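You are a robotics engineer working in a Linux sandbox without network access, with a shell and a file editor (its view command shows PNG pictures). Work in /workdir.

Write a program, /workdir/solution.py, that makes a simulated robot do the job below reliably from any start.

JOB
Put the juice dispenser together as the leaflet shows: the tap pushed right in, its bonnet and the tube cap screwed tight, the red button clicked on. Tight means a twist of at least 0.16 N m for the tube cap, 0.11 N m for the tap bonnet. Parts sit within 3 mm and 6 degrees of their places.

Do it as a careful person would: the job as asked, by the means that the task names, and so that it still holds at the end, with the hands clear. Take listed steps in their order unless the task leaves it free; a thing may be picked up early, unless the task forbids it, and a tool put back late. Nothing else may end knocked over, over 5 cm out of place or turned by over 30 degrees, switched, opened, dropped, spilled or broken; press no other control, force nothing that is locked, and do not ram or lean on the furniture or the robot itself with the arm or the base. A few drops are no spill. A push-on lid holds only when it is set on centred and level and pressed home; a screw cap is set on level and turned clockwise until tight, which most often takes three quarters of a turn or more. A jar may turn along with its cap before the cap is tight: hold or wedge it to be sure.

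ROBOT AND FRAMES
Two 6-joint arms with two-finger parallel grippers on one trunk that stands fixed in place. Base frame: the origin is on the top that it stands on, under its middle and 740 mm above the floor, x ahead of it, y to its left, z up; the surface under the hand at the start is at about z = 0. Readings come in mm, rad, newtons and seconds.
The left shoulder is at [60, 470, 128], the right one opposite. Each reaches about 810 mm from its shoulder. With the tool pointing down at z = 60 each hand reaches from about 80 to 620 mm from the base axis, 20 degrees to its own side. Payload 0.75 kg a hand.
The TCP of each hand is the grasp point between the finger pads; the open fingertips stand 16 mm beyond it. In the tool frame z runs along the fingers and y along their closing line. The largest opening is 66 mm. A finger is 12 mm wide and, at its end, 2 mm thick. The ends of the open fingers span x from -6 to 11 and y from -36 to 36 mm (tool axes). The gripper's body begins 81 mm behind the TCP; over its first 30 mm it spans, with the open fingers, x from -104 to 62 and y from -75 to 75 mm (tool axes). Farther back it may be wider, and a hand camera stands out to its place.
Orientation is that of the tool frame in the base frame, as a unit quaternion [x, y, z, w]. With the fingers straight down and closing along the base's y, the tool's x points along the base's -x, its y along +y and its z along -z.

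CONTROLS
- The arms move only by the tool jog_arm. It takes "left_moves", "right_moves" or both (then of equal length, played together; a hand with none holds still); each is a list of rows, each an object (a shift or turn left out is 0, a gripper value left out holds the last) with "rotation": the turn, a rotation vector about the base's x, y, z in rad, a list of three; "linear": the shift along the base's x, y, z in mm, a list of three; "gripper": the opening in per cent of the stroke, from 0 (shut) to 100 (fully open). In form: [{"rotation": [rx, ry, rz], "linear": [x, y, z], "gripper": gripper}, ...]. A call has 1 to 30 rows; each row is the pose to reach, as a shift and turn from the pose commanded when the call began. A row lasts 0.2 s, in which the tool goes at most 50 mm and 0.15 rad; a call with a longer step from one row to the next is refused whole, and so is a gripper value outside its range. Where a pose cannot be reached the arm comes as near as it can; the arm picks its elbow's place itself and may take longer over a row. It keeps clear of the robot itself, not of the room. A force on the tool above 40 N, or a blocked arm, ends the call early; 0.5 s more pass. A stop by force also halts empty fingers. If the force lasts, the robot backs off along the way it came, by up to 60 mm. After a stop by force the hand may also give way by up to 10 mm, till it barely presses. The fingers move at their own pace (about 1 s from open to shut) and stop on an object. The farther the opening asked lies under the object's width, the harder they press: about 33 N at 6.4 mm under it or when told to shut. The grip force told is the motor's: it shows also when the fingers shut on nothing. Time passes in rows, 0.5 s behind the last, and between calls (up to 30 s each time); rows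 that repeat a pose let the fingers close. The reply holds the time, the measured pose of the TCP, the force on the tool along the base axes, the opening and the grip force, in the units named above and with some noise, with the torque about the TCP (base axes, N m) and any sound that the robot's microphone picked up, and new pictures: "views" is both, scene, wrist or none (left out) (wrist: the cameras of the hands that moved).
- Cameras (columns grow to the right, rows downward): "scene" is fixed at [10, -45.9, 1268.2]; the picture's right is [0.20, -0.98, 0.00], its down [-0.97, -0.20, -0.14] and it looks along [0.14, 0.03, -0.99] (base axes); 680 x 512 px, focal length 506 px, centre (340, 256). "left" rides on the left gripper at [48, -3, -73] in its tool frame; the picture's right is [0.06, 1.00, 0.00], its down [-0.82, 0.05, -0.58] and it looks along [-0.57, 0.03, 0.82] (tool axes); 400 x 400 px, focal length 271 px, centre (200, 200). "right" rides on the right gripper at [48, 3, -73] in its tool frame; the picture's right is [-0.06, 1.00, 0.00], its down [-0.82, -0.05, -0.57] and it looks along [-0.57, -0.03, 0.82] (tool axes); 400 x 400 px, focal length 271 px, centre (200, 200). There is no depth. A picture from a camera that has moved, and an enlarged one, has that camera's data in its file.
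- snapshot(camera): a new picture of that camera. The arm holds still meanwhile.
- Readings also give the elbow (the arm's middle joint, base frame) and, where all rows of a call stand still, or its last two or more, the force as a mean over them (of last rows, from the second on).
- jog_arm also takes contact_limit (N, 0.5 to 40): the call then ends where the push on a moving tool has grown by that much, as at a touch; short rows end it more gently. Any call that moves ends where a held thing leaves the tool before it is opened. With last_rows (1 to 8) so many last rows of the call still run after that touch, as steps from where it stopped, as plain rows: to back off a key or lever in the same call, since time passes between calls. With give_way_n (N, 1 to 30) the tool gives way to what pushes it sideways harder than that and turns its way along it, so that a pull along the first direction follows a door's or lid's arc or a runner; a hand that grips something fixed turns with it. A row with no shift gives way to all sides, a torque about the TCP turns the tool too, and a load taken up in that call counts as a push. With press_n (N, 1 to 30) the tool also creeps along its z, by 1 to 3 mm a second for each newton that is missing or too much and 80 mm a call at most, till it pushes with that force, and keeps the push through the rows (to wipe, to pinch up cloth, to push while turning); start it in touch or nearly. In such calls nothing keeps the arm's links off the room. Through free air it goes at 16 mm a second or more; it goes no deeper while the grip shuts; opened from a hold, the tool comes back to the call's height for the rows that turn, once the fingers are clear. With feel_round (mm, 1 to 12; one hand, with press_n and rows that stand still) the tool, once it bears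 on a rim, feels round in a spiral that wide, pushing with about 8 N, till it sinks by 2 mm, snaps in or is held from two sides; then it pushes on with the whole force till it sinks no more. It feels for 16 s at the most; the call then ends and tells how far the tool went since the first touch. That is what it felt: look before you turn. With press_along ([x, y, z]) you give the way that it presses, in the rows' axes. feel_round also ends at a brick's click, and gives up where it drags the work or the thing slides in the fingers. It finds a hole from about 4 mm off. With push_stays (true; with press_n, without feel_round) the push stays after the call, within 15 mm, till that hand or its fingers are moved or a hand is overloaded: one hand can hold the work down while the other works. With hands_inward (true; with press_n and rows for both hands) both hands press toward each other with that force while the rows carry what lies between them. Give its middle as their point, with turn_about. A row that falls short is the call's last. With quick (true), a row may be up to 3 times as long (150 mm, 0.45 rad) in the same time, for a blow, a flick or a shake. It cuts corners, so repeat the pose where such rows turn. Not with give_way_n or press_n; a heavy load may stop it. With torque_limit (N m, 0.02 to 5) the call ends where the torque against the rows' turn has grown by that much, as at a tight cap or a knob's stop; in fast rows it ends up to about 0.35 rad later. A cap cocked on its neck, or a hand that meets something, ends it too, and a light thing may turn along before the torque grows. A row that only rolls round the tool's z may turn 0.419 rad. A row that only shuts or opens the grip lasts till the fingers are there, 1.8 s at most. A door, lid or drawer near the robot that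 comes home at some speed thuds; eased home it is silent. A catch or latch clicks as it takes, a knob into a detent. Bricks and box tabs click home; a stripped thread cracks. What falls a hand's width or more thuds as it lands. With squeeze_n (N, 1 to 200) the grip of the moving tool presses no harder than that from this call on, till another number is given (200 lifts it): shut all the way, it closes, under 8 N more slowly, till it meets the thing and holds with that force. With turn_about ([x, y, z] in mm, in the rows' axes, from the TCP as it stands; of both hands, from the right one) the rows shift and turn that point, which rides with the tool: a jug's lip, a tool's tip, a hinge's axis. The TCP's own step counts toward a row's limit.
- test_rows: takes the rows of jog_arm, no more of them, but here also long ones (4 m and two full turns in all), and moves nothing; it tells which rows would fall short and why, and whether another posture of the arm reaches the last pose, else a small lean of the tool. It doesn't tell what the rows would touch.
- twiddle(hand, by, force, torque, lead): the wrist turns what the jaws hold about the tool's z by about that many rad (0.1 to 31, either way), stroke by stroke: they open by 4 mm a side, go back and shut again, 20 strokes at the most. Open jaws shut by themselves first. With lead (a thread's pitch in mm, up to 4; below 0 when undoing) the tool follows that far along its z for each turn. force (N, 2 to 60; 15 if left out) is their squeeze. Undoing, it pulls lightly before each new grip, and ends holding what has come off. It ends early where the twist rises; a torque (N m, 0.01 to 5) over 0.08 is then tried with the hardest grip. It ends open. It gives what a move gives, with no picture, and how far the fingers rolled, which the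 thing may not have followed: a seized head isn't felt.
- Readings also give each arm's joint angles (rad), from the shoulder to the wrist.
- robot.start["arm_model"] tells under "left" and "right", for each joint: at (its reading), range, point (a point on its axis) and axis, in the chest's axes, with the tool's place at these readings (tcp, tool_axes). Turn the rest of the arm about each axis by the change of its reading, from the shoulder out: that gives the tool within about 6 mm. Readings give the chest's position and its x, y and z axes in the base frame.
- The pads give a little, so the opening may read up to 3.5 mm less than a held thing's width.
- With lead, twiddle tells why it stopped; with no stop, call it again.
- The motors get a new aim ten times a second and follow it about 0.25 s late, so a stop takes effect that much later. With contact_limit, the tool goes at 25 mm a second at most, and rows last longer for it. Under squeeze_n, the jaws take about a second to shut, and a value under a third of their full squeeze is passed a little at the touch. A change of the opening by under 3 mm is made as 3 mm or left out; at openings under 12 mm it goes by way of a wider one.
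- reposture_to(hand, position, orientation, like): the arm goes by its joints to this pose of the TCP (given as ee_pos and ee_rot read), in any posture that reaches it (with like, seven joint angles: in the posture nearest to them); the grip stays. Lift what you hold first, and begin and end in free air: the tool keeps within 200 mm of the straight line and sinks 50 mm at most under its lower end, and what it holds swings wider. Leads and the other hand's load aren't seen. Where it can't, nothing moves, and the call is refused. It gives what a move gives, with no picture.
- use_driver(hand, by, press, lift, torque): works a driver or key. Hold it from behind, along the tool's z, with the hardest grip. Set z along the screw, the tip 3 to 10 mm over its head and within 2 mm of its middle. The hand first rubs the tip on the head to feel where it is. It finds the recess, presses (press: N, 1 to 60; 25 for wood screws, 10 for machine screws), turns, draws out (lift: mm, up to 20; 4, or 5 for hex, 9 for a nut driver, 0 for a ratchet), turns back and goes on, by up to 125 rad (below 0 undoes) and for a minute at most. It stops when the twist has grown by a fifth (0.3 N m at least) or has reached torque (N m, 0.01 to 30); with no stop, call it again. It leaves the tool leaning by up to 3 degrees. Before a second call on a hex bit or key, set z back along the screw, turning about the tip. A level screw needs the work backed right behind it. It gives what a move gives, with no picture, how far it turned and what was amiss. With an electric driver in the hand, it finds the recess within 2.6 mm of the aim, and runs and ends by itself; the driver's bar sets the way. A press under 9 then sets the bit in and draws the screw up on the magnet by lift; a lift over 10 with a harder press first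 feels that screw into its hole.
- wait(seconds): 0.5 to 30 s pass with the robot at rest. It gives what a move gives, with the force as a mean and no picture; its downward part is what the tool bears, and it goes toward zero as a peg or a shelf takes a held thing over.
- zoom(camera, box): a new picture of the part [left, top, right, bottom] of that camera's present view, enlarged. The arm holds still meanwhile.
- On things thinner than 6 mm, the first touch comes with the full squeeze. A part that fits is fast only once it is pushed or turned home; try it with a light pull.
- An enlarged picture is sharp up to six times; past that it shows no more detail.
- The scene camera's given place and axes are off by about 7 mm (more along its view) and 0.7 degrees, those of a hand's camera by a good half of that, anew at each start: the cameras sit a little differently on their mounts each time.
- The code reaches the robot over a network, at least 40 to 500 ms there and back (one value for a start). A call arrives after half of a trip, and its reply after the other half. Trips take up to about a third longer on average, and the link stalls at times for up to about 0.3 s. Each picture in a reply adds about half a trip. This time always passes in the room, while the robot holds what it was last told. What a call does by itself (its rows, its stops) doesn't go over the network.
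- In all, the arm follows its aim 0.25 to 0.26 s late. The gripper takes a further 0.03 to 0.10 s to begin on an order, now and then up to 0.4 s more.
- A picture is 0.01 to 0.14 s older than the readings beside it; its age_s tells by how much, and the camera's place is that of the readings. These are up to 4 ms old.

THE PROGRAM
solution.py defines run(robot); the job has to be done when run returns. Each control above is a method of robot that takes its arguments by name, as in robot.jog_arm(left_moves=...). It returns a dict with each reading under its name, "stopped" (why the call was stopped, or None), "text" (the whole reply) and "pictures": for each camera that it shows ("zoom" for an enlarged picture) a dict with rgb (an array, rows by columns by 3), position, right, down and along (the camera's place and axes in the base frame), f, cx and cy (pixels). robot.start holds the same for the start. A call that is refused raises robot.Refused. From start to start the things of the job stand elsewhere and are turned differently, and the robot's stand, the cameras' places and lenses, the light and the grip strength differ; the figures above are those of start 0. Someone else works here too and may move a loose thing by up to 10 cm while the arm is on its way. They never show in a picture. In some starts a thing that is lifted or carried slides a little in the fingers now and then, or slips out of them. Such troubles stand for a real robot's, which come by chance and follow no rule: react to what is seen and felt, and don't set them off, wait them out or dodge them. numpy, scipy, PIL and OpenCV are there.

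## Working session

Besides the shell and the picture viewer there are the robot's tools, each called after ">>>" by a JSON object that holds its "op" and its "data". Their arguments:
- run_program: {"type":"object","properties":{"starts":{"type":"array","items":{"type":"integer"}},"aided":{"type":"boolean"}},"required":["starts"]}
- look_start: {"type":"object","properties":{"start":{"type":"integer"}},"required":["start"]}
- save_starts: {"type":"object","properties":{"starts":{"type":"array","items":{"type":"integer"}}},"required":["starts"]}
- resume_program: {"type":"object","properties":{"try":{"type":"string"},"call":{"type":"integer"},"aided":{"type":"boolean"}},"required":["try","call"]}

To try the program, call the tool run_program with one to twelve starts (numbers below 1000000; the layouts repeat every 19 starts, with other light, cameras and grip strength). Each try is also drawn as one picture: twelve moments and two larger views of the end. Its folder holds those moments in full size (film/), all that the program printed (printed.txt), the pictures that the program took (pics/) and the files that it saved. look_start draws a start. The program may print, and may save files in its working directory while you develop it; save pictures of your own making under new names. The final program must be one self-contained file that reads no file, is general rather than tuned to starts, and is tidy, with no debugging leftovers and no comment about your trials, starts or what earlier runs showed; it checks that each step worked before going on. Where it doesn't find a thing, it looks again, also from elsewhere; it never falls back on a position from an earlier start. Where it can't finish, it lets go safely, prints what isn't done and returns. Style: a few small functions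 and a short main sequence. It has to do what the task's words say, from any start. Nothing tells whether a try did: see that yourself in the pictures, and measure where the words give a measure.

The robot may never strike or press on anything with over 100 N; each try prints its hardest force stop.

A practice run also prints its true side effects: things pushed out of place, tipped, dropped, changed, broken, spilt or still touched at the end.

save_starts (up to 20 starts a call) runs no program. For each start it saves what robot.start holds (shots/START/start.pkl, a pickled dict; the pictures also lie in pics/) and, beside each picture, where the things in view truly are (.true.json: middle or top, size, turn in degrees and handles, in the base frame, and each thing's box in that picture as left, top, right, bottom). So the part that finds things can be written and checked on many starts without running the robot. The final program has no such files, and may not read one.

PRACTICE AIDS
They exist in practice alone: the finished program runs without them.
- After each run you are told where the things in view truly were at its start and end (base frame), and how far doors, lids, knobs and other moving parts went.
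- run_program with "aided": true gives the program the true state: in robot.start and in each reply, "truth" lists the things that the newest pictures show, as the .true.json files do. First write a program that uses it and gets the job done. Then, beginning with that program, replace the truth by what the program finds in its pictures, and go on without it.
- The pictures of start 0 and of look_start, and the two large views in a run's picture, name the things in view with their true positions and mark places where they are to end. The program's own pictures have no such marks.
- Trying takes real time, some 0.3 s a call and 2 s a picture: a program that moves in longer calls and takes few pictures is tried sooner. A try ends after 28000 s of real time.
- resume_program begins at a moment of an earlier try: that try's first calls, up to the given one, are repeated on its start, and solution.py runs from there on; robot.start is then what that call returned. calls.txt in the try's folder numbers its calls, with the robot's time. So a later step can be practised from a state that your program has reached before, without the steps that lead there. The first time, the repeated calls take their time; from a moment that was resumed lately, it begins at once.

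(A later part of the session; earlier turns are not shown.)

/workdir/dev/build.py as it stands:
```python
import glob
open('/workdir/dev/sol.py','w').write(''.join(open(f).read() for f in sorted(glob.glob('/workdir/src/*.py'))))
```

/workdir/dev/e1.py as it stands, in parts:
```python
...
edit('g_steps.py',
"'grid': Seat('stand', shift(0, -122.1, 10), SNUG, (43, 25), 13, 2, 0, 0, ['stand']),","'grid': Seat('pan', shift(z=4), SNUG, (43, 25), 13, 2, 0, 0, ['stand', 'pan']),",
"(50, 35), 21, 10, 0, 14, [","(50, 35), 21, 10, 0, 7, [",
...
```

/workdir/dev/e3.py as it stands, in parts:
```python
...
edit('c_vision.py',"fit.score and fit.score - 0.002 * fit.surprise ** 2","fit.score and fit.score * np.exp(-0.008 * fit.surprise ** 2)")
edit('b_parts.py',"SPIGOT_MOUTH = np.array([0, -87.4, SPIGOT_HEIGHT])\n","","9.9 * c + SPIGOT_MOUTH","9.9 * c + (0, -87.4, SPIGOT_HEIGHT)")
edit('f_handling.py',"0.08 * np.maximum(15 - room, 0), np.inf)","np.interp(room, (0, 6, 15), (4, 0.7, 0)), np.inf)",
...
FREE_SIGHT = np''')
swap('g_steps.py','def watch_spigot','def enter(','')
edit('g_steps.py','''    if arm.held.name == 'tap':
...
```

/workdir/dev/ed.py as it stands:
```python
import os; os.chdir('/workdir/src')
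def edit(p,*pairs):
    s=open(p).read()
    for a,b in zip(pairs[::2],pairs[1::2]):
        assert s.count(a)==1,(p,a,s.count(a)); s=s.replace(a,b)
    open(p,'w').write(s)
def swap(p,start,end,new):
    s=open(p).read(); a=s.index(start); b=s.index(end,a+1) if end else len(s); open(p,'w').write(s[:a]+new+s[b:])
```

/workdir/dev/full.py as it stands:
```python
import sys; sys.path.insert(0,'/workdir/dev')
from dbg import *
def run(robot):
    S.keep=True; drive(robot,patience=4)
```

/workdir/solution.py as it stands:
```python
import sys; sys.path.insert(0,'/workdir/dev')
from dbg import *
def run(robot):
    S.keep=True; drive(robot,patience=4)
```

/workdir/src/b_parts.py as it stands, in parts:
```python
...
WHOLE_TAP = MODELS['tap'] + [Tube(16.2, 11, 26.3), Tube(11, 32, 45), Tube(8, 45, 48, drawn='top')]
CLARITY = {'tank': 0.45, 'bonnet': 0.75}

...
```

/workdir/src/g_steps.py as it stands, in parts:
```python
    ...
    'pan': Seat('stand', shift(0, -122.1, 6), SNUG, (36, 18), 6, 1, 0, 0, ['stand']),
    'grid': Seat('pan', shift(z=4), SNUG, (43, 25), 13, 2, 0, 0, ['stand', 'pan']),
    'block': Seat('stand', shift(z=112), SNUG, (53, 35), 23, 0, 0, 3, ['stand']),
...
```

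```bash
cd /workdir/dev; cat > e5.py <<'EOF'
from ed import *
edit('g_steps.py',"13, 2, 0, 0, ['stand', 'pan'])","13, 2, 0, 0, ['stand'])")
edit('b_parts.py',"'bonnet': 0.75}","'bonnet': 0.75, 'tap': 0.85}")
EOF
python3 e5.py; python3 build.py; sed -i 's/patience=4/patience=7/' full.py; cp full.py ../solution.py; ./lg 077_start80 "STEP 13" "END" | cut -c1-170 | grep -v "stand score"; rm -rf ../runs/0[0-5]*/pics ../runs/0[0-5]*/film
```

```text
=== STEP 13 square the tap up #1163 t2116
> is_seated left tap #1163 t2116
 fit 219 rest ok l tank score 0.46 n 292 sur 1.8 moved [0.3 -0.6 -0. -0.2 0.4 -1.2] vs truth [0.3 1.9 0.5 0.1 0.3 5.5]
 fit 220 rest ok l tap score 0.51 n 318 sur 3.1 moved [-15.7 -0.9 -0.6 2.4 -0.2 -4.2] vs truth [2. 1.5 0.4 2.7 -0. 3.6]
 fit 222 rest ok l tank score 0.37 n 271 sur 1.2 moved [1.1 -0.3 -0.5 -0.1 -0. -0.1] vs truth [1.4 2.1 -0. 0.1 -0. 5.4]
 fit 223 rest ok l tap score 0.46 n 335 sur 1.7 moved [0.1 -0.3 0.4 -0.4 -0.6 0.1] vs truth [2.5 1.2 0.9 2.3 -0.7 3.7]
 fit 225 rest ok l tank score 0.42 n 262 sur 0.9 moved [0.2 0.3 0.8 0.1 0. -0. ] vs truth [1. 2.5 1.2 0.4 0. 5.4]
 fit 226 rest ok l tap score 0.56 n 281 sur 1.0 moved [-0.4 -0.3 0.1 -0.3 0. -0.1] vs truth [2. 1.1 1. 2.2 -0.5 3.6]
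 misfit [0.1 1.9 4.1]
 TRUTH tap [146.0, 74.0, 150.0] yaw -99.0 tilt 2 [121.0, 179.0] in seat [-1. -1.1 -1.2 0. 0. 0. ]
< is_seated True
> push_home tap #1170 t2142
 fit 227 rest ok l tap score 0.51 n 446 sur 2.1 moved [-0.7 -0.2 -0. -0.3 0.4 0.3] vs truth [1.6 1. 1. 2. -0.1 3.9]
> is_seated left tap #1198 t2184
 fit 229 rest ok l tank score 0.49 n 257 sur 1.3 moved [-1.2 1.1 0.5 -0.1 0. -0.3] vs truth [2.3 1.9 1. 0.3 -0. 0.3]
 fit 230 rest ok l tap score 0.71 n 327 sur 1.0 moved [-1.3 -0.7 -0.4 1.2 -0.3 0.5] vs truth [2.3 0.8 0.6 1.6 -0.3 1.1]
 fit 232 rest ok l tank score 0.47 n 198 sur 0.5 moved [-0.2 -0.1 -0.3 -0.1 -0. 0. ] vs truth [2.4 1.5 0.3 0.2 -0.1 0.3]
 fit 233 rest ok l tap score 0.55 n 308 sur 1.7 moved [-0.1 0.1 0.5 0.6 0.1 -0.1] vs truth [2.3 0.9 1.1 2.2 -0.2 1.1]
 fit 235 rest ok l tank score 0.56 n 181 sur 1.3 moved [-0.3 0.6 -0.7 -0.1 -0. 0. ] vs truth [2.2 2.1 -0.2 0.2 -0.1 0.3]
 fit 236 rest ok l tap score 0.47 n 253 sur 0.8 moved [-0.1 0.3 -0.5 0.1 -0.1 -0.1] vs truth [2.2 1.1 0.6 2. -0.3 1. ]
 misfit [0.1 1.5 1.7]
 TRUTH tap [146.0, 62.0, 150.0] yaw -92.0 tilt 2 [121.0, 179.0] in seat [1.1 -0.8 -1.2 0. 0. 0. ]
< is_seated True
CHECKPOINT ck14 call 1208
=== STEP 14 put the lid on #1208 t2221
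> fetch lid #1208 t2221
-> pick right lid #1208 t2221
 fit 237 rest ok r lid score 0.82 n 133 sur 0.7 moved [-0.3 -0.6 0.5 -0.1 -0. 0. ] vs truth [1.8 -0.6 0.3 -0. 0.1 0. ]
 fit 238 rest ok r lid score 0.84 n 162 sur 0.3 moved [0.2 -0. 0.2 0. 0. -0. ] vs truth [2. -0.6 0.5 0. 0. 0. ]
 fit 239 held ok r lid score 0.88 n 162 sur 1.0 moved [-0.5 0.1 0.8 -0.1 0.3 -0.2] vs truth [1.9 -1.2 0.3 0.5 0.2 1. ]
 [0.34, 0.88, 0.87, 0.77, 0.33, 0.26]
> insert right #1217 t2235
 fit 240 held ok r lid score 0.86 n 163 sur 0.7 moved [0.4 0.3 0.4 0.1 -0.2 0.1] vs truth [1.2 -0.1 0.5 0. -0. 0. ]
 [0.56, 0.86, 0.84, 0.75, 0.56, 0.32]
 fit 242 rest ok r tank score 0.61 n 66 sur 1.2 moved [-2. 0.4 0.5 0. -0. 0. ] vs truth [1.4 1.4 1.1 0.4 -0. 0.5]
 fit 243 held ok r lid score 0.86 n 158 sur 0.8 moved [-0.1 0. 0. 0. 0.1 -0. ] vs truth [1.8 -0.3 0.4 -0.2 -0.2 0. ]
 [0.86, 0.88, 0.87, 0.78, 0.59, 0.34]
 fit 245 rest ok r tank score 0.62 n 70 sur 0.4 moved [-0.4 0.2 -0.1 0. -0. 0. ] vs truth [1.4 1.5 0.8 0.4 -0. 0.5]
-> enter right #1225 t2257
-< enter True
> release right #1246 t2279
> is_seated right lid #1249 t2284
 fit 247 rest ok r tank score 0.62 n 89 sur 0.5 moved [-0. -0.6 -0. 0.1 -0.1 -0. ] vs truth [0.6 1.4 0.6 0.4 -0.1 -0.4]
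 fit 248 rest ok r lid score 0.87 n 171 sur 1.6 moved [-1. -1.3 -0.9 -1.8 1.2 -0. ] vs truth [1.7 -0.3 -0.8 -0.3 0.1 0. ]
 fit 250 rest ok r tank score 0.71 n 57 sur 0.4 moved [-0.4 -0.1 0.1 -0. -0. 0. ] vs truth [0.1 1.5 0.7 0.3 -0.1 -0.4]
 fit 251 rest ok r lid score 0.87 n 157 sur 0.5 moved [-0.2 -0.2 0. -0.1 0.2 0. ] vs truth [1.6 -0.3 -0.6 -0.1 0.1 0. ]
 fit 253 rest ok r tank score 0.70 n 54 sur 0.8 moved [-0.7 -0.3 0.3 -0. 0.1 0. ] vs truth [-0.3 1.3 0.9 0.3 0. -0.4]
 fit 254 rest ok r lid score 0.82 n 161 sur 0.3 moved [-0. -0.1 0.1 -0.1 0.1 -0. ] vs truth [1.7 -0.3 -0.4 -0.1 0.2 0. ]
 misfit [1.2 -0.1 0.2]
 TRUTH lid [245.0, 56.0, 272.0] yaw -32.0 tilt 0 [248.0, 295.0] in seat [0.8 -0.3 1. 0. 0. 59. ]
< is_seated True
CHECKPOINT ck15 call 1260
```

>>> {"op": "run_program", "data": {"starts": [78,81,79,82], "aided": true}}

```text
start 78: the program ran to its end; ended at 3056 s after 1516 calls; force stops 0; side effects: none; picture: runs/078_start78/film.png
truly, at the start (base frame, mm): dispenser stand middle [373.0, 45.0, 74.0], turned 95.0 degrees; drip pan middle [213.0, 259.0, 8.0], turned -30.0 degrees; drip grid middle [426.0, 452.0, 11.0], turned 128.0 degrees; cooling block middle [275.0, 420.0, 11.0], turned 26.0 degrees; juice tank middle [425.0, 251.0, 60.0], turned 43.0 degrees; tap body middle [75.0, -295.0, 12.0], turned -84.0 degrees; valve plunger middle [179.0, -186.0, 35.0], turned -94.0 degrees; ice tube middle [469.0, -141.0, 60.0], turned 11.0 degrees; tank lid middle [392.0, -323.0, 24.0], turned -11.0 degrees; tap bonnet middle [309.0, -100.0, 8.0], turned 16.0 degrees; tap button middle [250.0, -328.0, 8.0], turned -68.0 degrees; tube cap middle [397.0, -89.0, 8.0], turned 92.0 degrees; tap holder middle [202.0, -152.0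, 14.0], turned -94.0 degrees; leaflet middle [618.0, -216.0, 133.0], turned -88.0 degrees
truly, at the end (base frame, mm): dispenser stand middle [247.0, 58.0, 74.0], turned 89.0 degrees; drip pan middle [324.0, 58.0, 14.0], turned 90.0 degrees; drip grid middle [324.0, 59.0, 21.0], turned 90.0 degrees; cooling block middle [202.0, 59.0, 123.0], turned -91.0 degrees; juice tank middle [213.0, 57.0, 195.0], turned 82.0 degrees; tap body middle [301.0, 45.0, 150.0], turned 82.0 degrees; ice tube middle [188.0, 49.0, 202.0], turned -82.0 degrees; tank lid middle [392.0, -323.0, 24.0], turned -11.0 degrees; tap bonnet middle [323.0, 42.0, 174.0], turned 38.0 degrees; tap button middle [325.0, 42.0, 196.0], turned 164.0 degrees; tube cap middle [172.0, 38.0, 255.0], turned -171.0 degrees
cap: the cap is not right down
cap: the cap is nowhere to be seen
cap: the cap is nowhere to be seen
cap: the cap is nowhere to be seen
cap: the cap is nowhere to be seen
Stopped: too much goes wrong with the cap. Not done: screw the cap tight, square the tap up, put the lid on

start 81: the program ran to its end; ended at 107 s after 46 calls; force stops 0; side effects: none; picture: runs/078_start81/film.png
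truly, at the start (base frame, mm): dispenser stand middle [384.0, 0.0, 74.0], turned -87.0 degrees; drip pan middle [146.0, 101.0, 8.0], turned 57.0 degrees; drip grid middle [179.0, 314.0, 11.0], turned 144.0 degrees; cooling block middle [450.0, 429.0, 11.0], turned 3.0 degrees; juice tank middle [413.0, 243.0, 60.0], turned 47.0 degrees; tap body middle [277.0, -440.0, 12.0], turned -134.0 degrees; valve plunger middle [270.0, -291.0, 35.0], turned -79.0 degrees; ice tube middle [423.0, -146.0, 60.0], turned -16.0 degrees; tank lid middle [433.0, -276.0, 24.0], turned -87.0 degrees; tap bonnet middle [211.0, -121.0, 8.0], turned -15.0 degrees; tap button middle [86.0, -204.0, 8.0], turned 114.0 degrees; tube cap middle [327.0, -131.0, 8.0], turned -19.0 degrees; tap holder middle [284.0, -252.0, 14.0], turned -79.0 degrees; leaflet middle [619.0, -336.0, 133.0], turned -89.0 degrees
truly, at the end (base frame, mm): dispenser stand middle [466.0, 45.0, 74.0], turned -84.0 degrees; drip pan middle [146.0, 101.0, 8.0], turned 57.0 degrees; drip grid middle [179.0, 314.0, 11.0], turned 144.0 degrees; cooling block middle [450.0, 429.0, 11.0], turned 3.0 degrees; juice tank middle [413.0, 243.0, 60.0], turned 47.0 degrees; tap body middle [277.0, -440.0, 12.0], turned -134.0 degrees; valve plunger middle [270.0, -291.0, 35.0], turned -79.0 degrees; ice tube middle [423.0, -146.0, 60.0], turned -16.0 degrees; tank lid middle [433.0, -276.0, 24.0], turned -87.0 degrees; tap bonnet middle [211.0, -121.0, 8.0], turned -15.0 degrees; tap button middle [86.0, -204.0, 8.0], turned 114.0 degrees; tube cap middle [327.0, -131.0, 8.0], turned -19.0 degrees
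Stopped: the left hand does not see the stand. Not done: fit the drip pan, fit the drip grid, fit the cooling block, bring the stand within reach, fit the tank, push the tap in, fit the plunger, set the bonnet on, screw the bonnet tight, click the button on, fit the ice tube, set the cap on, screw the cap tight, square the tap up, put the lid on

start 79: the program ran to its end; ended at 3412 s after 1882 calls; force stops 0; side effects: none; picture: runs/078_start79/film.png
truly, at the start (base frame, mm): dispenser stand middle [339.0, 8.0, 74.0], turned 96.0 degrees; drip pan middle [345.0, 457.0, 8.0], turned 34.0 degrees; drip grid middle [269.0, 258.0, 11.0], turned 147.0 degrees; cooling block middle [218.0, 457.0, 11.0], turned 135.0 degrees; juice tank middle [517.0, 222.0, 60.0], turned 47.0 degrees; tap body middle [86.0, -99.0, 12.0], turned -109.0 degrees; valve plunger middle [247.0, -249.0, 35.0], turned -85.0 degrees; ice tube middle [440.0, -158.0, 60.0], turned -175.0 degrees; tank lid middle [396.0, -374.0, 24.0], turned -4.0 degrees; tap bonnet middle [170.0, -170.0, 8.0], turned -52.0 degrees; tap button middle [154.0, -333.0, 8.0], turned 81.0 degrees; tube cap middle [387.0, -258.0, 8.0], turned -176.0 degrees; tap holder middle [265.0, -213.0, 14.0], turned -85.0 degrees; leaflet middle [629.0, -250.0, 133.0], turned -90.0 degrees
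truly, at the end (base frame, mm): dispenser stand middle [243.0, 79.0, 74.0], turned 115.0 degrees; drip pan middle [312.0, 112.0, 14.0], turned 115.0 degrees; drip grid middle [311.0, 113.0, 21.0], turned -65.0 degrees; cooling block middle [204.0, 60.0, 123.0], turned -65.0 degrees; juice tank middle [211.0, 60.0, 198.0], turned 98.0 degrees; tap body middle [80.0, -163.0, 12.0], turned 90.0 degrees; valve plunger middle [247.0, -249.0, 35.0], turned -85.0 degrees; ice tube middle [440.0, -158.0, 60.0], turned -175.0 degrees; tank lid middle [396.0, -374.0, 24.0], turned -4.0 degrees; tap bonnet middle [170.0, -170.0, 8.0], turned -52.0 degrees; tap button middle [154.0, -333.0, 8.0], turned 81.0 degrees; tube cap middle [387.0, -258.0, 8.0], turned -176.0 degrees
pan: the pan is not where it was
stand: the stand is not where it was
tap: the tap does not go in
tap: the tap does not go in
tap: the tap does not go in
tap: the tap does not go in
tap: the tap does not go in
Stopped: too much goes wrong with the tap. Not done: push the tap in, fit the plunger, set the bonnet on, screw the bonnet tight, click the button on, fit the ice tube, set the cap on, screw the cap tight, square the tap up, put the lid on

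start 82: the program ran to its end; ended at 2229 s after 1182 calls; force stops 0; side effects: none; picture: runs/078_start82/film.png
truly, at the start (base frame, mm): dispenser stand middle [375.0, -3.0, 74.0], turned -79.0 degrees; drip pan middle [200.0, 200.0, 8.0], turned -69.0 degrees; drip grid middle [447.0, 391.0, 11.0], turned 180.0 degrees; cooling block middle [233.0, 351.0, 11.0], turned -156.0 degrees; juice tank middle [532.0, 216.0, 60.0], turned 139.0 degrees; tap body middle [282.0, -165.0, 12.0], turned -162.0 degrees; valve plunger middle [192.0, -297.0, 35.0], turned -91.0 degrees; ice tube middle [429.0, -166.0, 60.0], turned -76.0 degrees; tank lid middle [370.0, -319.0, 24.0], turned 90.0 degrees; tap bonnet middle [198.0, -127.0, 8.0], turned 69.0 degrees; tap button middle [173.0, -385.0, 8.0], turned 147.0 degrees; tube cap middle [354.0, -155.0, 8.0], turned -79.0 degrees; tap holder middle [213.0, -262.0, 14.0], turned -91.0 degrees; leaflet middle [627.0, -265.0, 133.0], turned -91.0 degrees
truly, at the end (base frame, mm): dispenser stand middle [201.0, 60.0, 74.0], turned -93.0 degrees; drip pan middle [123.0, 63.0, 14.0], turned -93.0 degrees; drip grid middle [122.0, 63.0, 21.0], turned 87.0 degrees; cooling block middle [246.0, 59.0, 123.0], turned 88.0 degrees; juice tank middle [233.0, 58.0, 195.0], turned -94.0 degrees; tap body middle [144.0, 64.0, 150.0], turned -94.0 degrees; ice tube middle [245.0, 57.0, 199.0], turned 29.0 degrees; tank lid middle [243.0, 57.0, 272.0], turned -73.0 degrees; tap bonnet middle [122.0, 65.0, 174.0], turned -66.0 degrees; tap button middle [121.0, 66.0, 196.0], turned 36.0 degrees; tube cap middle [245.0, 57.0, 255.0], turned -7.0 degrees
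```

```bash
cd /workdir/dev; ./sm 078 20; grep -h "line_up" ../runs/078*/log.txt | cut -c1-210 | sed 's/  */ /g' | head -14
```

```text
## 078_start78 END #1516 t3056 real 3083
 1   s12 XXXX leave raised: the cap is not right down 
 4   s12 XXXX find raised: the cap is nowhere to be seen 
## 078_start79 END #1882 t3412 real 3880
 1   s0 XXXX pick raised: the pan is not where it was 
 1   s3 XXXX drag raised: the stand is not where it was 
 9   s5 enter False
 1   s5 XXXX insert raised: the tap does not go in 
 9   s5 enter False
 1   s5 XXXX insert raised: the tap does not go in 
 9   s5 enter False
 1   s5 XXXX insert raised: the tap does not go in 
 9   s5 enter False
 1   s5 XXXX insert raised: the tap does not go in 
 9   s5 enter False
 1   s5 XXXX insert raised: the tap does not go in 
## 078_start81 END #46 t107 real 109
 1   s XXXX calibrate raised: the left hand does not see the stand 
## 078_start82 END #1182 t2228 real 2505
 1   s9 enter False
 2   s11 enter False
 line_up tank [-2.5 -2.6 37.4 0.3 -0.4 0.4] true [-1.7 -2. 37. 0. 0. 1. ]
 line_up tap [ 0.9 -34.3 -1.4 0.2 1.3 -0.3] true [ -0.3 -33.8 -1.2 0. 0. -1. ]
 line_up tank [-1.5 1.3 34.5 0.5 -0.2 -1.7] true [ -0.5 1.5 35. 0. 0. -26. ]
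 line_up tap [ 5. -33.3 5.5 -1.9 -1.2 1.7] true [ -0.4 -34.8 3.8 0. 0. -1. ]
 line_up tap [ -3.4 -35.6 -1.8 -0.5 0.1 -2.1] true [ -3.7 -35.9 -2.2 0. 0. -2. ]
 line_up tap [ 1.5 -30.3 0.4 -0.7 -0.2 0.2] true [ 1.1 -31.8 -0.2 0. 0. 0. ]
 line_up tap [ -0.7 -31.4 0.5 -0.5 0.3 -0.7] true [ 0.1 -31.8 0.8 0. 0. 0. ]
 line_up tap [ 1.7 -34.5 -1.6 0. -0.2 -0.7] true [ 1.6 -34.8 -1.2 0. 0. 1. ]
 line_up tap [ 0.7 -32.4 -0.8 -0.4 0. 0.5] true [ 0. -33.8 -1.2 0. 0. 0. ]
 line_up tap [ 2.1 -31.1 3.5 -0.9 -0. 0.4] true [ -0.4 -32.8 2.8 0. 0. -1. ]
 line_up tap [ 1.6 -32.8 -1.9 -0.3 -0.3 -0.9] true [ 3.7 -33.8 -2.2 0. 0. -1. ]
 line_up tap [ -4.3 -29.4 2.2 -0.3 -0.1 -0.6] true [ -0.5 -31.8 0.8 0. 0. 1. ]
 line_up tap [ 2.8 -34.7 -0.9 0.4 -0.1 0.3] true [ 1.2 -37.8 -1.2 0. 0. 0. ]
 line_up tap [ -2.6 -31.6 -1.6 -0.8 1. 0.2] true [ -2.9 -32.9 -1.2 0. 0. 0. ]
```

```bash
cd /workdir/dev; ./lg 078_start79 "STEP 3" "STEP 5" | grep -v "^ \[" | cut -c1-160 | tail -42
```

```text
 fit 57 rest ok l stand score 0.68 n 237 sur 0.6 moved [0.1 0.1 -0. -0.2 -0.1 -0.1] vs truth [2.7 3.2 -0.3 0.1 0.1 -0.2]
 fit 58 rest ok l stand score 0.50 n 525 sur 1.9 moved [-5. 7.3 0.5 0.2 0.2 -5.2] vs truth [1.7 4.2 0.1 0.2 0.2 3.4]
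> drag left stand #242 t529
 fit 59 rest ok l stand score 0.73 n 287 sur 0.7 moved [-0. 0.1 0. 0.2 -0. -3.5] vs truth [1.7 4.4 0.1 0.3 0.2 -0.2]
 fit 60 rest FAIL l stand score 0.30 n 504 sur 3.6 moved [11. -18.7 -0.2 0.1 0.1 0.1] vs truth [2.2 6.5 -0. 0.1 0.1 -24.1]
XXXX drag raised: the stand is not where it was ['drag', 'spot']
> recover #272 t562
 fit 61 rest ok l stand score 0.53 n 536 sur 2.9 moved [15.1 -21.7 0.1 0.4 0.1 0.7] vs truth [4.7 2.1 0.2 0.4 0.1 -23.5]
 fit 62 rest ok l stand score 0.48 n 564 sur 0.8 moved [-0.7 -0.7 -0.3 -0.1 -0. 0. ] vs truth [3.8 1.7 -0.1 0.1 0. -23.5]
=== STEP 3 bring the stand within reach #285 t592
> drag left stand #285 t592
 fit 63 rest ok l stand score 0.49 n 246 sur 0.7 moved [-0.3 0.7 0. -0.1 0.1 -3.4] vs truth [3.8 2.4 -0.1 -0. 0.2 -26.9]
 fit 64 rest ok l stand score 0.50 n 547 sur 1.2 moved [-4.3 4. 0.5 0.2 0. 1.5] vs truth [4.2 1.7 0.4 0.2 -0. -24.7]
CHECKPOINT ck4 call 313
=== STEP 4 fit the tank #313 t628
> fetch tank #313 t628
-> pick left tank #313 t628
 fit 65 rest ok l tank score 0.42 n 363 sur 0.7 moved [0. -0.2 -0.3 -0. 0.2 0.9] vs truth [-0.5 4.3 -0.5 -0. 0.3 -0. ]
 fit 66 rest ok l tank score 0.39 n 384 sur 0.4 moved [-0.1 -0.3 -0.3 0. 0. -0. ] vs truth [-0.6 3.9 -0.8 0. 0.4 -0. ]
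 fit 67 held ok l tank score 0.37 n 310 sur 1.0 moved [1. 0.6 0.5 0.2 -0.5 -0.2] vs truth [-0.3 6. -2.2 1.1 0.1 1.1]
> insert left #323 t644
 fit 68 rest ok r stand score 0.41 n 410 sur 0.8 moved [-0.4 0.6 0.1 0.1 -0.2 0. ] vs truth [4.2 2. 0.1 0.1 -0.2 -24.7]
 fit 69 rest ok r tank score 0.41 n 462 sur 0.6 moved [0.4 0.2 -0.5 0.3 0.2 -1.2] vs truth [2.2 3.9 -0.5 0.5 -0.2 -0.1]
 fit 70 rest FAIL r stand score 0.34 n 294 sur 0.4 moved [0.1 0.3 0.3 0. -0. -0. ] vs truth [4.4 1.9 0.3 0.1 -0.1 -24.7]
 fit 71 rest ok r tank score 0.35 n 516 sur 0.8 moved [0.6 0.4 0.1 0.1 -0.2 -0.3] vs truth [2.7 3.2 -0.5 0.6 -0.3 -0.4]
 fit 72 rest FAIL r stand score 0.39 n 280 sur 0.7 moved [-0.1 0.8 0.2 0.1 -0.1 0. ] vs truth [4.5 2.4 0.3 0.2 -0.2 -24.6]
 fit 73 rest ok r tank score 0.38 n 486 sur 0.6 moved [-0.1 0.4 0.3 0.2 0. 0.1] vs truth [2.4 3.5 -0.2 0.7 -0.2 -0.3]
 line_up tank [-1.5 1.3 34.5 0.5 -0.2 -1.7] true [-0.5 1.5 35. 0. 0. -26. ]
-> enter left #334 t678
-< enter True
> release left #347 t691
> is_seated left tank #353 t705
 fit 74 rest ok l stand score 0.46 n 362 sur 0.6 moved [-0.2 0.5 0.1 0. 0.1 -0.1] vs truth [4.3 2.3 0.1 0.1 -0. -24.8]
 fit 75 rest ok l tank score 0.43 n 408 sur 1.8 moved [-2.4 -1.3 1.2 -1.1 -0.9 1.1] vs truth [2.3 2.8 -1.1 -1.3 -0.4 0.3]
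 fit 76 rest ok l stand score 0.50 n 388 sur 0.9 moved [0.5 0. -0.1 0.2 0.1 0. ] vs truth [4.8 1.7 0. 0.3 -0. -24.7]
 fit 77 rest ok l tank score 0.48 n 415 sur 3.2 moved [1.5 -1.9 -0.5 -1. -0.5 -0.2] vs truth [4.2 1.2 -1.8 -2.2 -0.9 0. ]
 fit 78 rest ok l stand score 0.42 n 285 sur 1.0 moved [0.4 1. 0.3 0.1 0.1 -0. ] vs truth [5.1 2.5 0.3 0.2 0. -24.8]
 fit 79 rest ok l tank score 0.43 n 392 sur 1.2 moved [0.4 -0.7 0.3 -0.3 -0.2 -0. ] vs truth [3.9 1.5 -1.1 -2. -0.9 0.1]
 misfit [0.6 1.7 2.2]
 TRUTH tank [213.0, 58.0, 198.0] yaw 90.0 tilt 3 [133.0, 262.0] in seat [0.7 2.1 3. 0. 0. -25. ]
< is_seated True
CHECKPOINT ck5 call 363
```

```bash
cd /workdir/dev; ./lg 078_start79 "STEP 3" "recover" all | grep -v "follow err\|snapshot" | cut -c1-130 | tail -62
```

```text
=== STEP 3 bring the stand within reach #215 t498
> drag left stand #215 t498
 . #216 t504 jog_ l 22 g26 [226.7 34.3 194.7] F [-1. 2. 2.] M [0.04, -0.08, 0.03] gap 25.9 lead 543 
 fit 57 rest ok l stand score 0.68 n 237 sur 0.6 moved [0.1 0.1 -0. -0.2 -0.1 -0.1] vs truth [2.7 3.2 -0.3 0.1 0.1 -0.2]
 . #218 t506 jog_ l 5 [227.7 32.7 158.2] F [0. -1. 3.] M [0.09, 0.1, 0.01] gap 25.9 lead 41 
 . #219 t507 jog_ l 1 [228. 31.3 153.4] F [1. -1. 2.] M [0.12, 0.12, -0.02] gap 25.9 lead 10 
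 . settle 1 [0.2 1.2 -0.6 0.2 0.3 0.3]
 . #220 t508 jog_ l 1 g0 [228.1 31.2 153.3] F [0. 1. 5.] M [-0.05, -0.06, 0.05] gap 5.4 lead 5 
 . #221 t509 jog_ l 1 [228. 31.4 153.3] F [5. -13. 8.] M [0.16, 0.12, 0.04] gap 5.4 lead 5 
 . #222 t510 jog_ l 1 [227.8 32.2 153.3] F [9. -18. 8.] M [-0.01, 0.12, 0.07] gap 5.4 lead 7 
 . #223 t511 jog_ l 1 [227.4 37.2 154.3] F [10. -17. 7.] M [-0.19, -0.07, 0.09] gap 5.4 lead 9 
 . #224 t512 jog_ l 1 [226.8 39.1 154.7] F [12. -18. 9.] M [-0.04, -0.03, -0.01] gap 5.4 lead 13 
 . #225 t513 jog_ l 1 [225.5 41.4 155.1] F [13. -17. 8.] M [-0.06, -0.05, -0.19] gap 5.4 lead 18 
 . #226 t514 jog_ l 1 [223.8 41.9 155. ] F [14. -17. 9.] M [0.16, -0.09, -0.29] gap 5.4 lead 22 
 . #227 t515 jog_ l 1 [222.1 42.2 155.1] F [15. -17. 8.] M [0.07, -0.23, -0.32] gap 5.4 lead 26 
 . #228 t516 jog_ l 1 [218.6 41.4 154.9] F [16. -18. 8.] M [0.09, -0.45, -0.37] gap 5.6 lead 29 
 . #229 t516 jog_ l 1 [210.9 39.3 154.4] F [14. -19. 8.] M [-0.11, -0.52, -0.4] gap 6.4 lead 26 
 . #230 t517 jog_ l 1 [205.9 43.2 154.6] F [15. -18. 9.] M [-0.01, -0.56, -0.43] gap 6.6 lead 25 
 . #231 t518 jog_ l 1 [202.2 45.6 154.7] F [13. -18. 7.] M [-0.02, -0.56, -0.4] gap 6.9 lead 25 
 . #232 t519 jog_ l 1 [193. 50.1 153.4] F [10. -9. 9.] M [0.02, -0.11, -0.22] gap 6.1 lead 19 
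 . #233 t520 jog_ l 1 [189.2 51.2 153.5] F [13. -18. 8.] M [0.16, -0.15, -0.36] gap 5.6 lead 19 
 . #234 t521 jog_ l 1 [186.2 54.5 154. ] F [13. -18. 10.] M [0.07, -0.08, -0.28] gap 5.8 lead 20 
 . #235 t522 jog_ l 1 [183.1 57.9 154.6] F [13. -18. 8.] M [-0.21, -0.34, -0.34] gap 6.1 lead 21 
 . #236 t523 jog_ l 1 [179.5 60.7 154.7] F [14. -20. 10.] M [-0.1, -0.38, -0.39] gap 6.2 lead 21 
 . #237 t524 jog_ l 5 [177.4 62.1 153.2] F [-3. 8. -6.] M [-0.08, 0.14, -0.15] gap 6.1 lead 23 
 . #238 t526 jog_ l 1 g26 [179.5 61.2 153.2] F [-1. 2. -2.] M [0.12, 0.09, -0.02] gap 26.1 lead 13 
 . #239 t527 jog_ l 5 [181. 60.5 197.9] F [0. 0. -4.] M [-0.14, 0.0, -0.01] gap 26.1 lead 32 
 . #240 t529 jog_ l 5 g66 [274.9 85.6 249.2] F [-4. 6. -4.] M [-0.08, -0.13, 0.0] gap 65.9 lead 104 
 fit 58 rest ok l stand score 0.50 n 525 sur 1.9 moved [-5. 7.3 0.5 0.2 0.2 -5.2] vs truth [1.7 4.2 0.1 0.2 0.2 3.4]
> drag left stand #242 t529
 . #243 t534 jog_ l 13 g26 [221.8 91.4 193.4] F [4. -8. 2.] M [0.15, 0.02, 0.02] gap 25.9 lead 86 
 fit 59 rest ok l stand score 0.73 n 287 sur 0.7 moved [-0. 0.1 0. 0.2 -0. -3.5] vs truth [1.7 4.4 0.1 0.3 0.2 -0.2]
 . #245 t536 jog_ l 4 [223.3 90. 158.5] F [1. -0. 2.] M [0.15, 0.03, 0.01] gap 25.9 lead 49 
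 . #246 t537 jog_ l 1 [225.1 90.3 153.7] F [-1. 1. 1.] M [-0.07, -0.08, 0.0] gap 25.9 lead 9 
 . settle 1 [-0.9 0.9 -0.6 0.4 0.1 -0.1]
 . #247 t538 jog_ l 1 g0 [225.5 90.8 153.5] F [-1. 1. 4.] M [-0.02, -0.04, -0.18] gap 5.3 lead 5 
 . #248 t539 jog_ l 1 [225.2 90.8 153.3] F [7. -12. 6.] M [0.2, 0.06, -0.31] gap 5.4 lead 5 
 . #249 t540 jog_ l 1 [224.8 92.9 153.2] F [9. -16. 7.] M [0.13, -0.01, -0.2] gap 5.4 lead 7 
 . #250 t541 jog_ l 1 [224.6 97.7 153.1] F [10. -17. 5.] M [0.09, -0.04, 0.11] gap 5.1 lead 11 
 . #251 t542 jog_ l 1 [223.9 101.6 153.3] F [13. -16. 6.] M [0.09, 0.03, 0.23] gap 5.4 lead 15 
 . #252 t543 jog_ l 1 [223.7 101.7 153.3] F [15. -15. 4.] M [-0.1, -0.02, 0.29] gap 5.4 lead 21 
 . #253 t544 jog_ l 1 [222.1 104.7 153.2] F [17. -16. 4.] M [0.05, -0.2, 0.39] gap 6.1 lead 26 
 . #254 t544 jog_ l 1 [219.9 105.9 153.9] F [16. -9. 4.] M [-0.13, -0.11, 0.49] gap 6.9 lead 30 
 . #255 t545 jog_ l 1 [216.2 107.4 153.1] F [18. -10. 4.] M [0.25, -0.14, 0.46] gap 7.4 lead 33 
 . #256 t546 jog_ l 1 [211.5 106.7 154.7] F [20. -10. 7.] M [0.26, -0.18, 0.43] gap 7.7 lead 36 
 . #257 t547 jog_ l 1 [209.3 107. 155.3] F [18. -10. 6.] M [0.21, -0.48, 0.39] gap 7.8 lead 41 
 . #258 t548 jog_ l 1 [205.4 108.8 156.4] F [20. -10. 9.] M [0.26, -0.4, 0.39] gap 8.2 lead 41 
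 . #259 t549 jog_ l 1 [203.3 110.7 156.4] F [19. -10. 10.] M [0.3, -0.57, 0.37] gap 8.2 lead 44 
 . #260 t550 jog_ l 1 [200.9 112.3 156.9] F [20. -9. 12.] M [0.29, -0.64, 0.38] gap 8.3 lead 45 
 . #261 t550 jog_ l 1 [197.9 113.9 157.5] F [20. -8. 13.] M [0.25, -0.64, 0.37] gap 8.5 lead 46 
 . #262 t551 jog_ l 1 [187.3 113.6 159.1] F [17. -10. 16.] M [-0.18, -0.61, 0.43] gap 8.6 lead 39 
 . #263 t552 jog_ l 1 [184.2 115.8 158.9] F [18. -11. 18.] M [-0.13, -0.33, 0.31] gap 8.6 lead 40 
 . #264 t553 jog_ l 1 [183.1 120.5 157.6] F [19. -10. 20.] M [-0.21, -0.2, 0.4] gap 9.0 lead 41 
 . #265 t554 jog_ l 1 [181.1 125.4 156.6] F [19. -8. 22.] M [-0.31, -0.37, 0.44] gap 9.4 lead 41 
 . #266 t555 jog_ l 1 [179.1 127.5 156.3] F [19. -8. 20.] M [-0.58, -0.3, 0.5] gap 9.8 lead 43 
 . #267 t557 jog_ l 9 [181.4 130.4 153. ] F [2. -0. -2.] M [0.19, -0.07, 0.43] gap 9.9 lead 48 
 . #268 t558 jog_ l 1 g26 [178.5 129.2 153. ] F [1. -4. -1.] M [0.15, 0.05, -0.02] gap 25.9 lead 13 
 . #269 t560 jog_ l 5 [178.5 129.5 197.6] F [1. -1. -3.] M [-0.16, 0.0, 0.01] gap 25.9 lead 32 
 . #270 t562 jog_ l 5 g66 [228.4 112.2 274.7] F [1. -1. -2.] M [0.11, 0.1, 0.05] gap 65.9 lead 80 
 fit 60 rest FAIL l stand score 0.30 n 504 sur 3.6 moved [11. -18.7 -0.2 0.1 0.1 0.1] vs truth [2.2 6.5 -0. 0.1 0.1 -24.1]
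XXXX drag raised: the stand is not where it was ['drag', 'spot']
```

```bash
cd /workdir/dev; ./lg 078_start78 "STEP 12" "recover" | grep -v "^ \[" | cut -c1-150 | grep -v "stand score" | tail -32;  ./lg 078_start78 "STEP 12" "is_seated" all | grep -v "follow err\|snapshot" | cut -c1-130 | tail -48
```

```text
=== STEP 12 screw the cap tight #876 t1771
> straddle left cap #876 t1771
 fit 183 rest ok l tube score 0.78 n 59 sur 1.2 moved [-1.1 1.2 0.2 -0.4 -0.5 -0. ] vs truth [1.8 0.6 1.1 -0.1 0.1 0. ]
 fit 184 rest ok l cap score 0.71 n 114 sur 0.7 moved [0. 1.1 -0.4 -0.5 0. 0. ] vs truth [1.4 1.9 0.2 -0.2 -0.3 0. ]
 fit 185 rest ok l tube score 0.61 n 44 sur 1.0 moved [-1.1 1. -0.4 0.3 0.4 -0. ] vs truth [1.8 0.4 0.6 0.9 -0.6 0. ]
 fit 186 rest ok l cap score 0.65 n 124 sur 1.4 moved [-2.3 1.3 0.1 -0.7 -0. -0. ] vs truth [1.1 1.6 -0.1 0.7 -0.4 0. ]
> regrip left cap #885 t1786
> regrip left cap #904 t1826
> regrip left cap #929 t1877
> wedge left cap #949 t1923
-> regrip left cap #949 t1923
-> tighten left #965 t1952
-< tighten False
< wedge False
> wedge left cap #1022 t2037
-> regrip left cap #1022 t2037
-> tighten left #1038 t2062
-< tighten True
< wedge True
> leave left cap #1062 t2098
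-> is_seated left cap #1065 t2102
 fit 187 rest FAIL l tube score 0.31 n 93 sur 1.3 moved [0.8 1.2 0. 0.6 -0.6 0. ] vs truth [17.7 10.6 -2.1 -0.2 -0.9 20. ]
 fit 188 rest FAIL l cap score 0.14 n 133 sur 4.4 moved [7.4 -0.6 4.1 0.2 1.9 0. ] vs truth [40.9 19.6 4.6 2.8 -0.9 20. ]
 fit 189 rest ok l tube score 0.56 n 111 sur 2.8 moved [-2.7 0.6 1.5 -0.9 -1.6 -0.1] vs truth [14.4 10.1 -0.5 -1.2 0.6 20. ]
 fit 190 rest FAIL l cap score 0.20 n 131 sur 1.1 moved [0.2 1.2 -1.4 -0.9 -0.9 -0. ] vs truth [33.6 21.5 -0.8 0. 0.3 20. ]
 fit 191 rest FAIL l tube score 0.34 n 92 sur 0.9 moved [0.7 -0.6 -0.4 0.2 -0.2 0. ] vs truth [16.1 9.2 -1.4 -1.4 0.4 20. ]
 fit 192 rest FAIL l cap score 0.21 n 139 sur 2.4 moved [1.9 3.6 -1.8 1.4 0.8 -0. ] vs truth [35.3 23.9 -1.2 1.6 -2. 20. ]
 misfit [4.5 -1.5 2.4]
 TRUTH cap [172.0, 38.0, 255.0] yaw -171.0 tilt 20 [236.0, 273.0] in seat [8.7 -17.4 -3. 0. 0. -89. ]
-< is_seated False
XXXX leave raised: the cap is not right down ['leave']
 . #1034 t2056 jog_ l 3 [197.4 77.2 268. ] F [4. -7. 10.] M [0.07, 0.06, -0.03] gap 47.9 lead 5 
 . #1035 t2058 jog_ l 3 [195.9 81.5 267.8] F [3. -6. 10.] M [0.17, 0.0, -0.02] gap 47.9 lead 5 
 . #1036 t2059 jog_ l 3 [195. 83. 267.5] F [3. -6. 10.] M [0.06, 0.1, -0.03] gap 47.9 lead 4 
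 . #1037 t2061 jog_ l 3 [194. 85.6 267.5] F [1. -7. 10.] M [0.1, -0.03, 0.05] gap 47.9 lead 4 
 . #1038 t2062 jog_ l 3 [193.4 87.2 267.5] F [3. -6. 11.] M [0.12, 0.0, 0.06] gap 47.9 lead 3 
-> tighten left #1038 t2062
 . #1039 t2064 jog_ l 3 [193.3 89. 267.2] F [2. -4. 11.] M [0.14, 0.03, 0.25] gap 47.5 lead 3 
 . #1040 t2066 wait l 0 [193.3 89. 267.3] F [1. -3. 11.] M [0.09, -0.02, 0.19] gap 47.5 lead 2 {'seconds': 0.5}
 . #1040 t2066 wait r 0 [352.3 -469.3 491.1] F [2. 1. 3.] M [0.01, -0.12, -0.01] gap 65.7 lead 8 {'seconds': 0.5}
 . #1041 t2067 wait l 0 [193.3 89. 267.3] F [2. -3. 9.] M [0.11, 0.02, 0.15] gap 47.5 lead 2 {'seconds': 0.5}
 . #1041 t2067 wait r 0 [352.3 -469.3 491.1] F [2. 0. 3.] M [0.03, -0.08, 0.05] gap 65.7 lead 8 {'seconds': 0.5}
 . #1042 t2068 wait l 0 [193.3 89. 267.3] F [2. -4. 11.] M [0.12, 0.0, 0.11] gap 47.5 lead 2 {'seconds': 0.5}
 . #1042 t2068 wait r 0 [352.3 -469.3 491.1] F [2. 1. 3.] M [0.0, -0.15, 0.04] gap 65.7 lead 8 {'seconds': 0.5}
 . #1043 t2070 jog_ l 3 [193.5 89.6 266.9] F [-2. 2. 4.] M [-0.11, 0.04, 0.21] gap 47.1 lead 2 
 . #1044 t2071 wait l 0 [193.6 89.6 266.9] F [-1. 2. 5.] M [-0.14, 0.04, 0.14] gap 47.1 lead 2 {'seconds': 0.5}
 . #1044 t2071 wait r 0 [352.3 -469.3 491.1] F [2. -0. 1.] M [0.02, -0.15, 0.03] gap 65.7 lead 8 {'seconds': 0.5}
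 . #1045 t2073 wait l 0 [193.6 89.6 266.9] F [-1. 2. 5.] M [-0.11, 0.02, 0.11] gap 47.1 lead 2 {'seconds': 0.5}
 . #1045 t2073 wait r 0 [352.3 -469.3 491.1] F [2. 1. 3.] M [0.03, -0.09, 0.04] gap 65.7 lead 8 {'seconds': 0.5}
 . #1046 t2074 wait l 0 [193.6 89.6 266.9] F [-0. 3. 4.] M [-0.09, 0.0, 0.1] gap 47.1 lead 2 {'seconds': 0.5}
 . #1046 t2074 wait r 0 [352.3 -469.3 491.1] F [2. 1. 2.] M [0.01, -0.11, 0.03] gap 65.7 lead 8 {'seconds': 0.5}
 . #1047 t2076 jog_ l 3 [193.9 89.4 267. ] F [0. 2. 8.] M [0.18, 0.14, 0.33] gap 47.1 lead 2 
 . #1048 t2077 wait l 0 [194. 89.3 266.9] F [-0. 1. 8.] M [0.25, 0.08, 0.25] gap 47.1 lead 0 {'seconds': 0.5}
 . #1048 t2077 wait r 0 [352.3 -469.3 491.1] F [2. 0. 3.] M [0.02, -0.1, 0.03] gap 65.7 lead 8 {'seconds': 0.5}
 . #1049 t2079 wait l 0 [194. 89.3 266.9] F [-1. 1. 8.] M [0.21, 0.08, 0.17] gap 47.1 lead 0 {'seconds': 0.5}
 . #1049 t2079 wait r 0 [352.3 -469.3 491.1] F [2. -1. 2.] M [0.0, -0.1, 0.01] gap 65.7 lead 8 {'seconds': 0.5}
 . #1050 t2080 wait l 0 [194. 89.2 267. ] F [0. -2. 9.] M [0.22, 0.09, 0.12] gap 47.1 lead 0 {'seconds': 0.5}
 . #1050 t2080 wait r 0 [352.3 -469.3 491.1] F [2. 0. 4.] M [0.02, -0.1, 0.02] gap 65.7 lead 8 {'seconds': 0.5}
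 . #1051 t2082 jog_ l 3 [194.3 89.5 266.8] F [-1. 3. 7.] M [0.07, 0.1, 0.45] gap 47.1 lead 1 
 . #1052 t2083 wait l 0 [194.3 89.4 266.8] F [0. 3. 7.] M [0.05, 0.08, 0.27] gap 47.1 lead 1 {'seconds': 0.5}
 . #1052 t2083 wait r 0 [352.3 -469.3 491.1] F [3. 0. 4.] M [0.01, -0.11, 0.06] gap 65.7 lead 8 {'seconds': 0.5}
 . #1053 t2084 wait l 0 [194.4 89.5 266.8] F [-0. 2. 6.] M [0.13, -0.13, 0.2] gap 47.1 lead 1 {'seconds': 0.5}
 . #1053 t2084 wait r 0 [352.3 -469.3 491.1] F [3. 1. 2.] M [0.01, -0.1, 0.02] gap 65.7 lead 8 {'seconds': 0.5}
 . #1054 t2086 wait l 0 [194.4 89.4 266.8] F [0. 3. 6.] M [0.09, -0.14, 0.12] gap 47.1 lead 1 {'seconds': 0.5}
 . #1054 t2086 wait r 0 [352.3 -469.3 491.1] F [3. 0. 4.] M [0.03, -0.09, 0.04] gap 65.7 lead 8 {'seconds': 0.5}
-< tighten True
 . #1055 t2087 jog_ l 2 [194.3 89.8 267.1] F [0. 3. -8.] M [-0.3, -0.07, -0.01] gap 47.1 lead 2 
 . #1056 t2089 jog_ l 3 [194.6 87.8 267.4] F [-2. 7. -0.] M [-0.03, -0.11, 0.03] gap 47.1 lead 11 
 . #1057 t2090 jog_ l 3 [196.1 84.5 268. ] F [-2. 7. -0.] M [-0.06, -0.1, 0.02] gap 47.1 lead 9 
 . #1058 t2092 jog_ l 3 [196.9 82.3 267.6] F [-2. 6. -0.] M [-0.04, -0.21, 0.02] gap 47.1 lead 7 
 . #1059 t2094 jog_ l 3 [198.7 77.5 267.1] F [-2. 6. 1.] M [-0.06, -0.24, 0.04] gap 47.1 lead 8 
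 . #1060 t2095 jog_ l 3 [200.2 73.3 267.1] F [-1. 5. 3.] M [-0.08, -0.25, 0.0] gap 47.1 lead 6 
 . #1061 t2096 jog_ l 3 [202. 66.4 266.3] F [-1. 6. 3.] M [0.0, -0.33, -0.01] gap 47.1 lead 8 
 . #1062 t2098 jog_ l 3 [203.6 60.8 265.9] F [-2. 7. 6.] M [-0.09, -0.35, 0.03] gap 47.1 lead 7 
< wedge True
> leave left cap #1062 t2098
 . #1063 t2099 jog_ l 2 [202.6 60.5 266.1] F [-1. 4. -4.] M [-0.23, -0.02, 0.01] gap 46.7 lead 1 
 . #1064 t2101 jog_ l 1 g58 [202.2 61.7 266.1] F [-3. 6. -6.] M [-0.18, -0.09, 0.01] gap 57.8 lead 12 
 . #1065 t2102 jog_ l 4 [200.3 62.1 290.7] F [-3. 9. -6.] M [-0.19, -0.02, 0.0] gap 58.1 lead 14 
```

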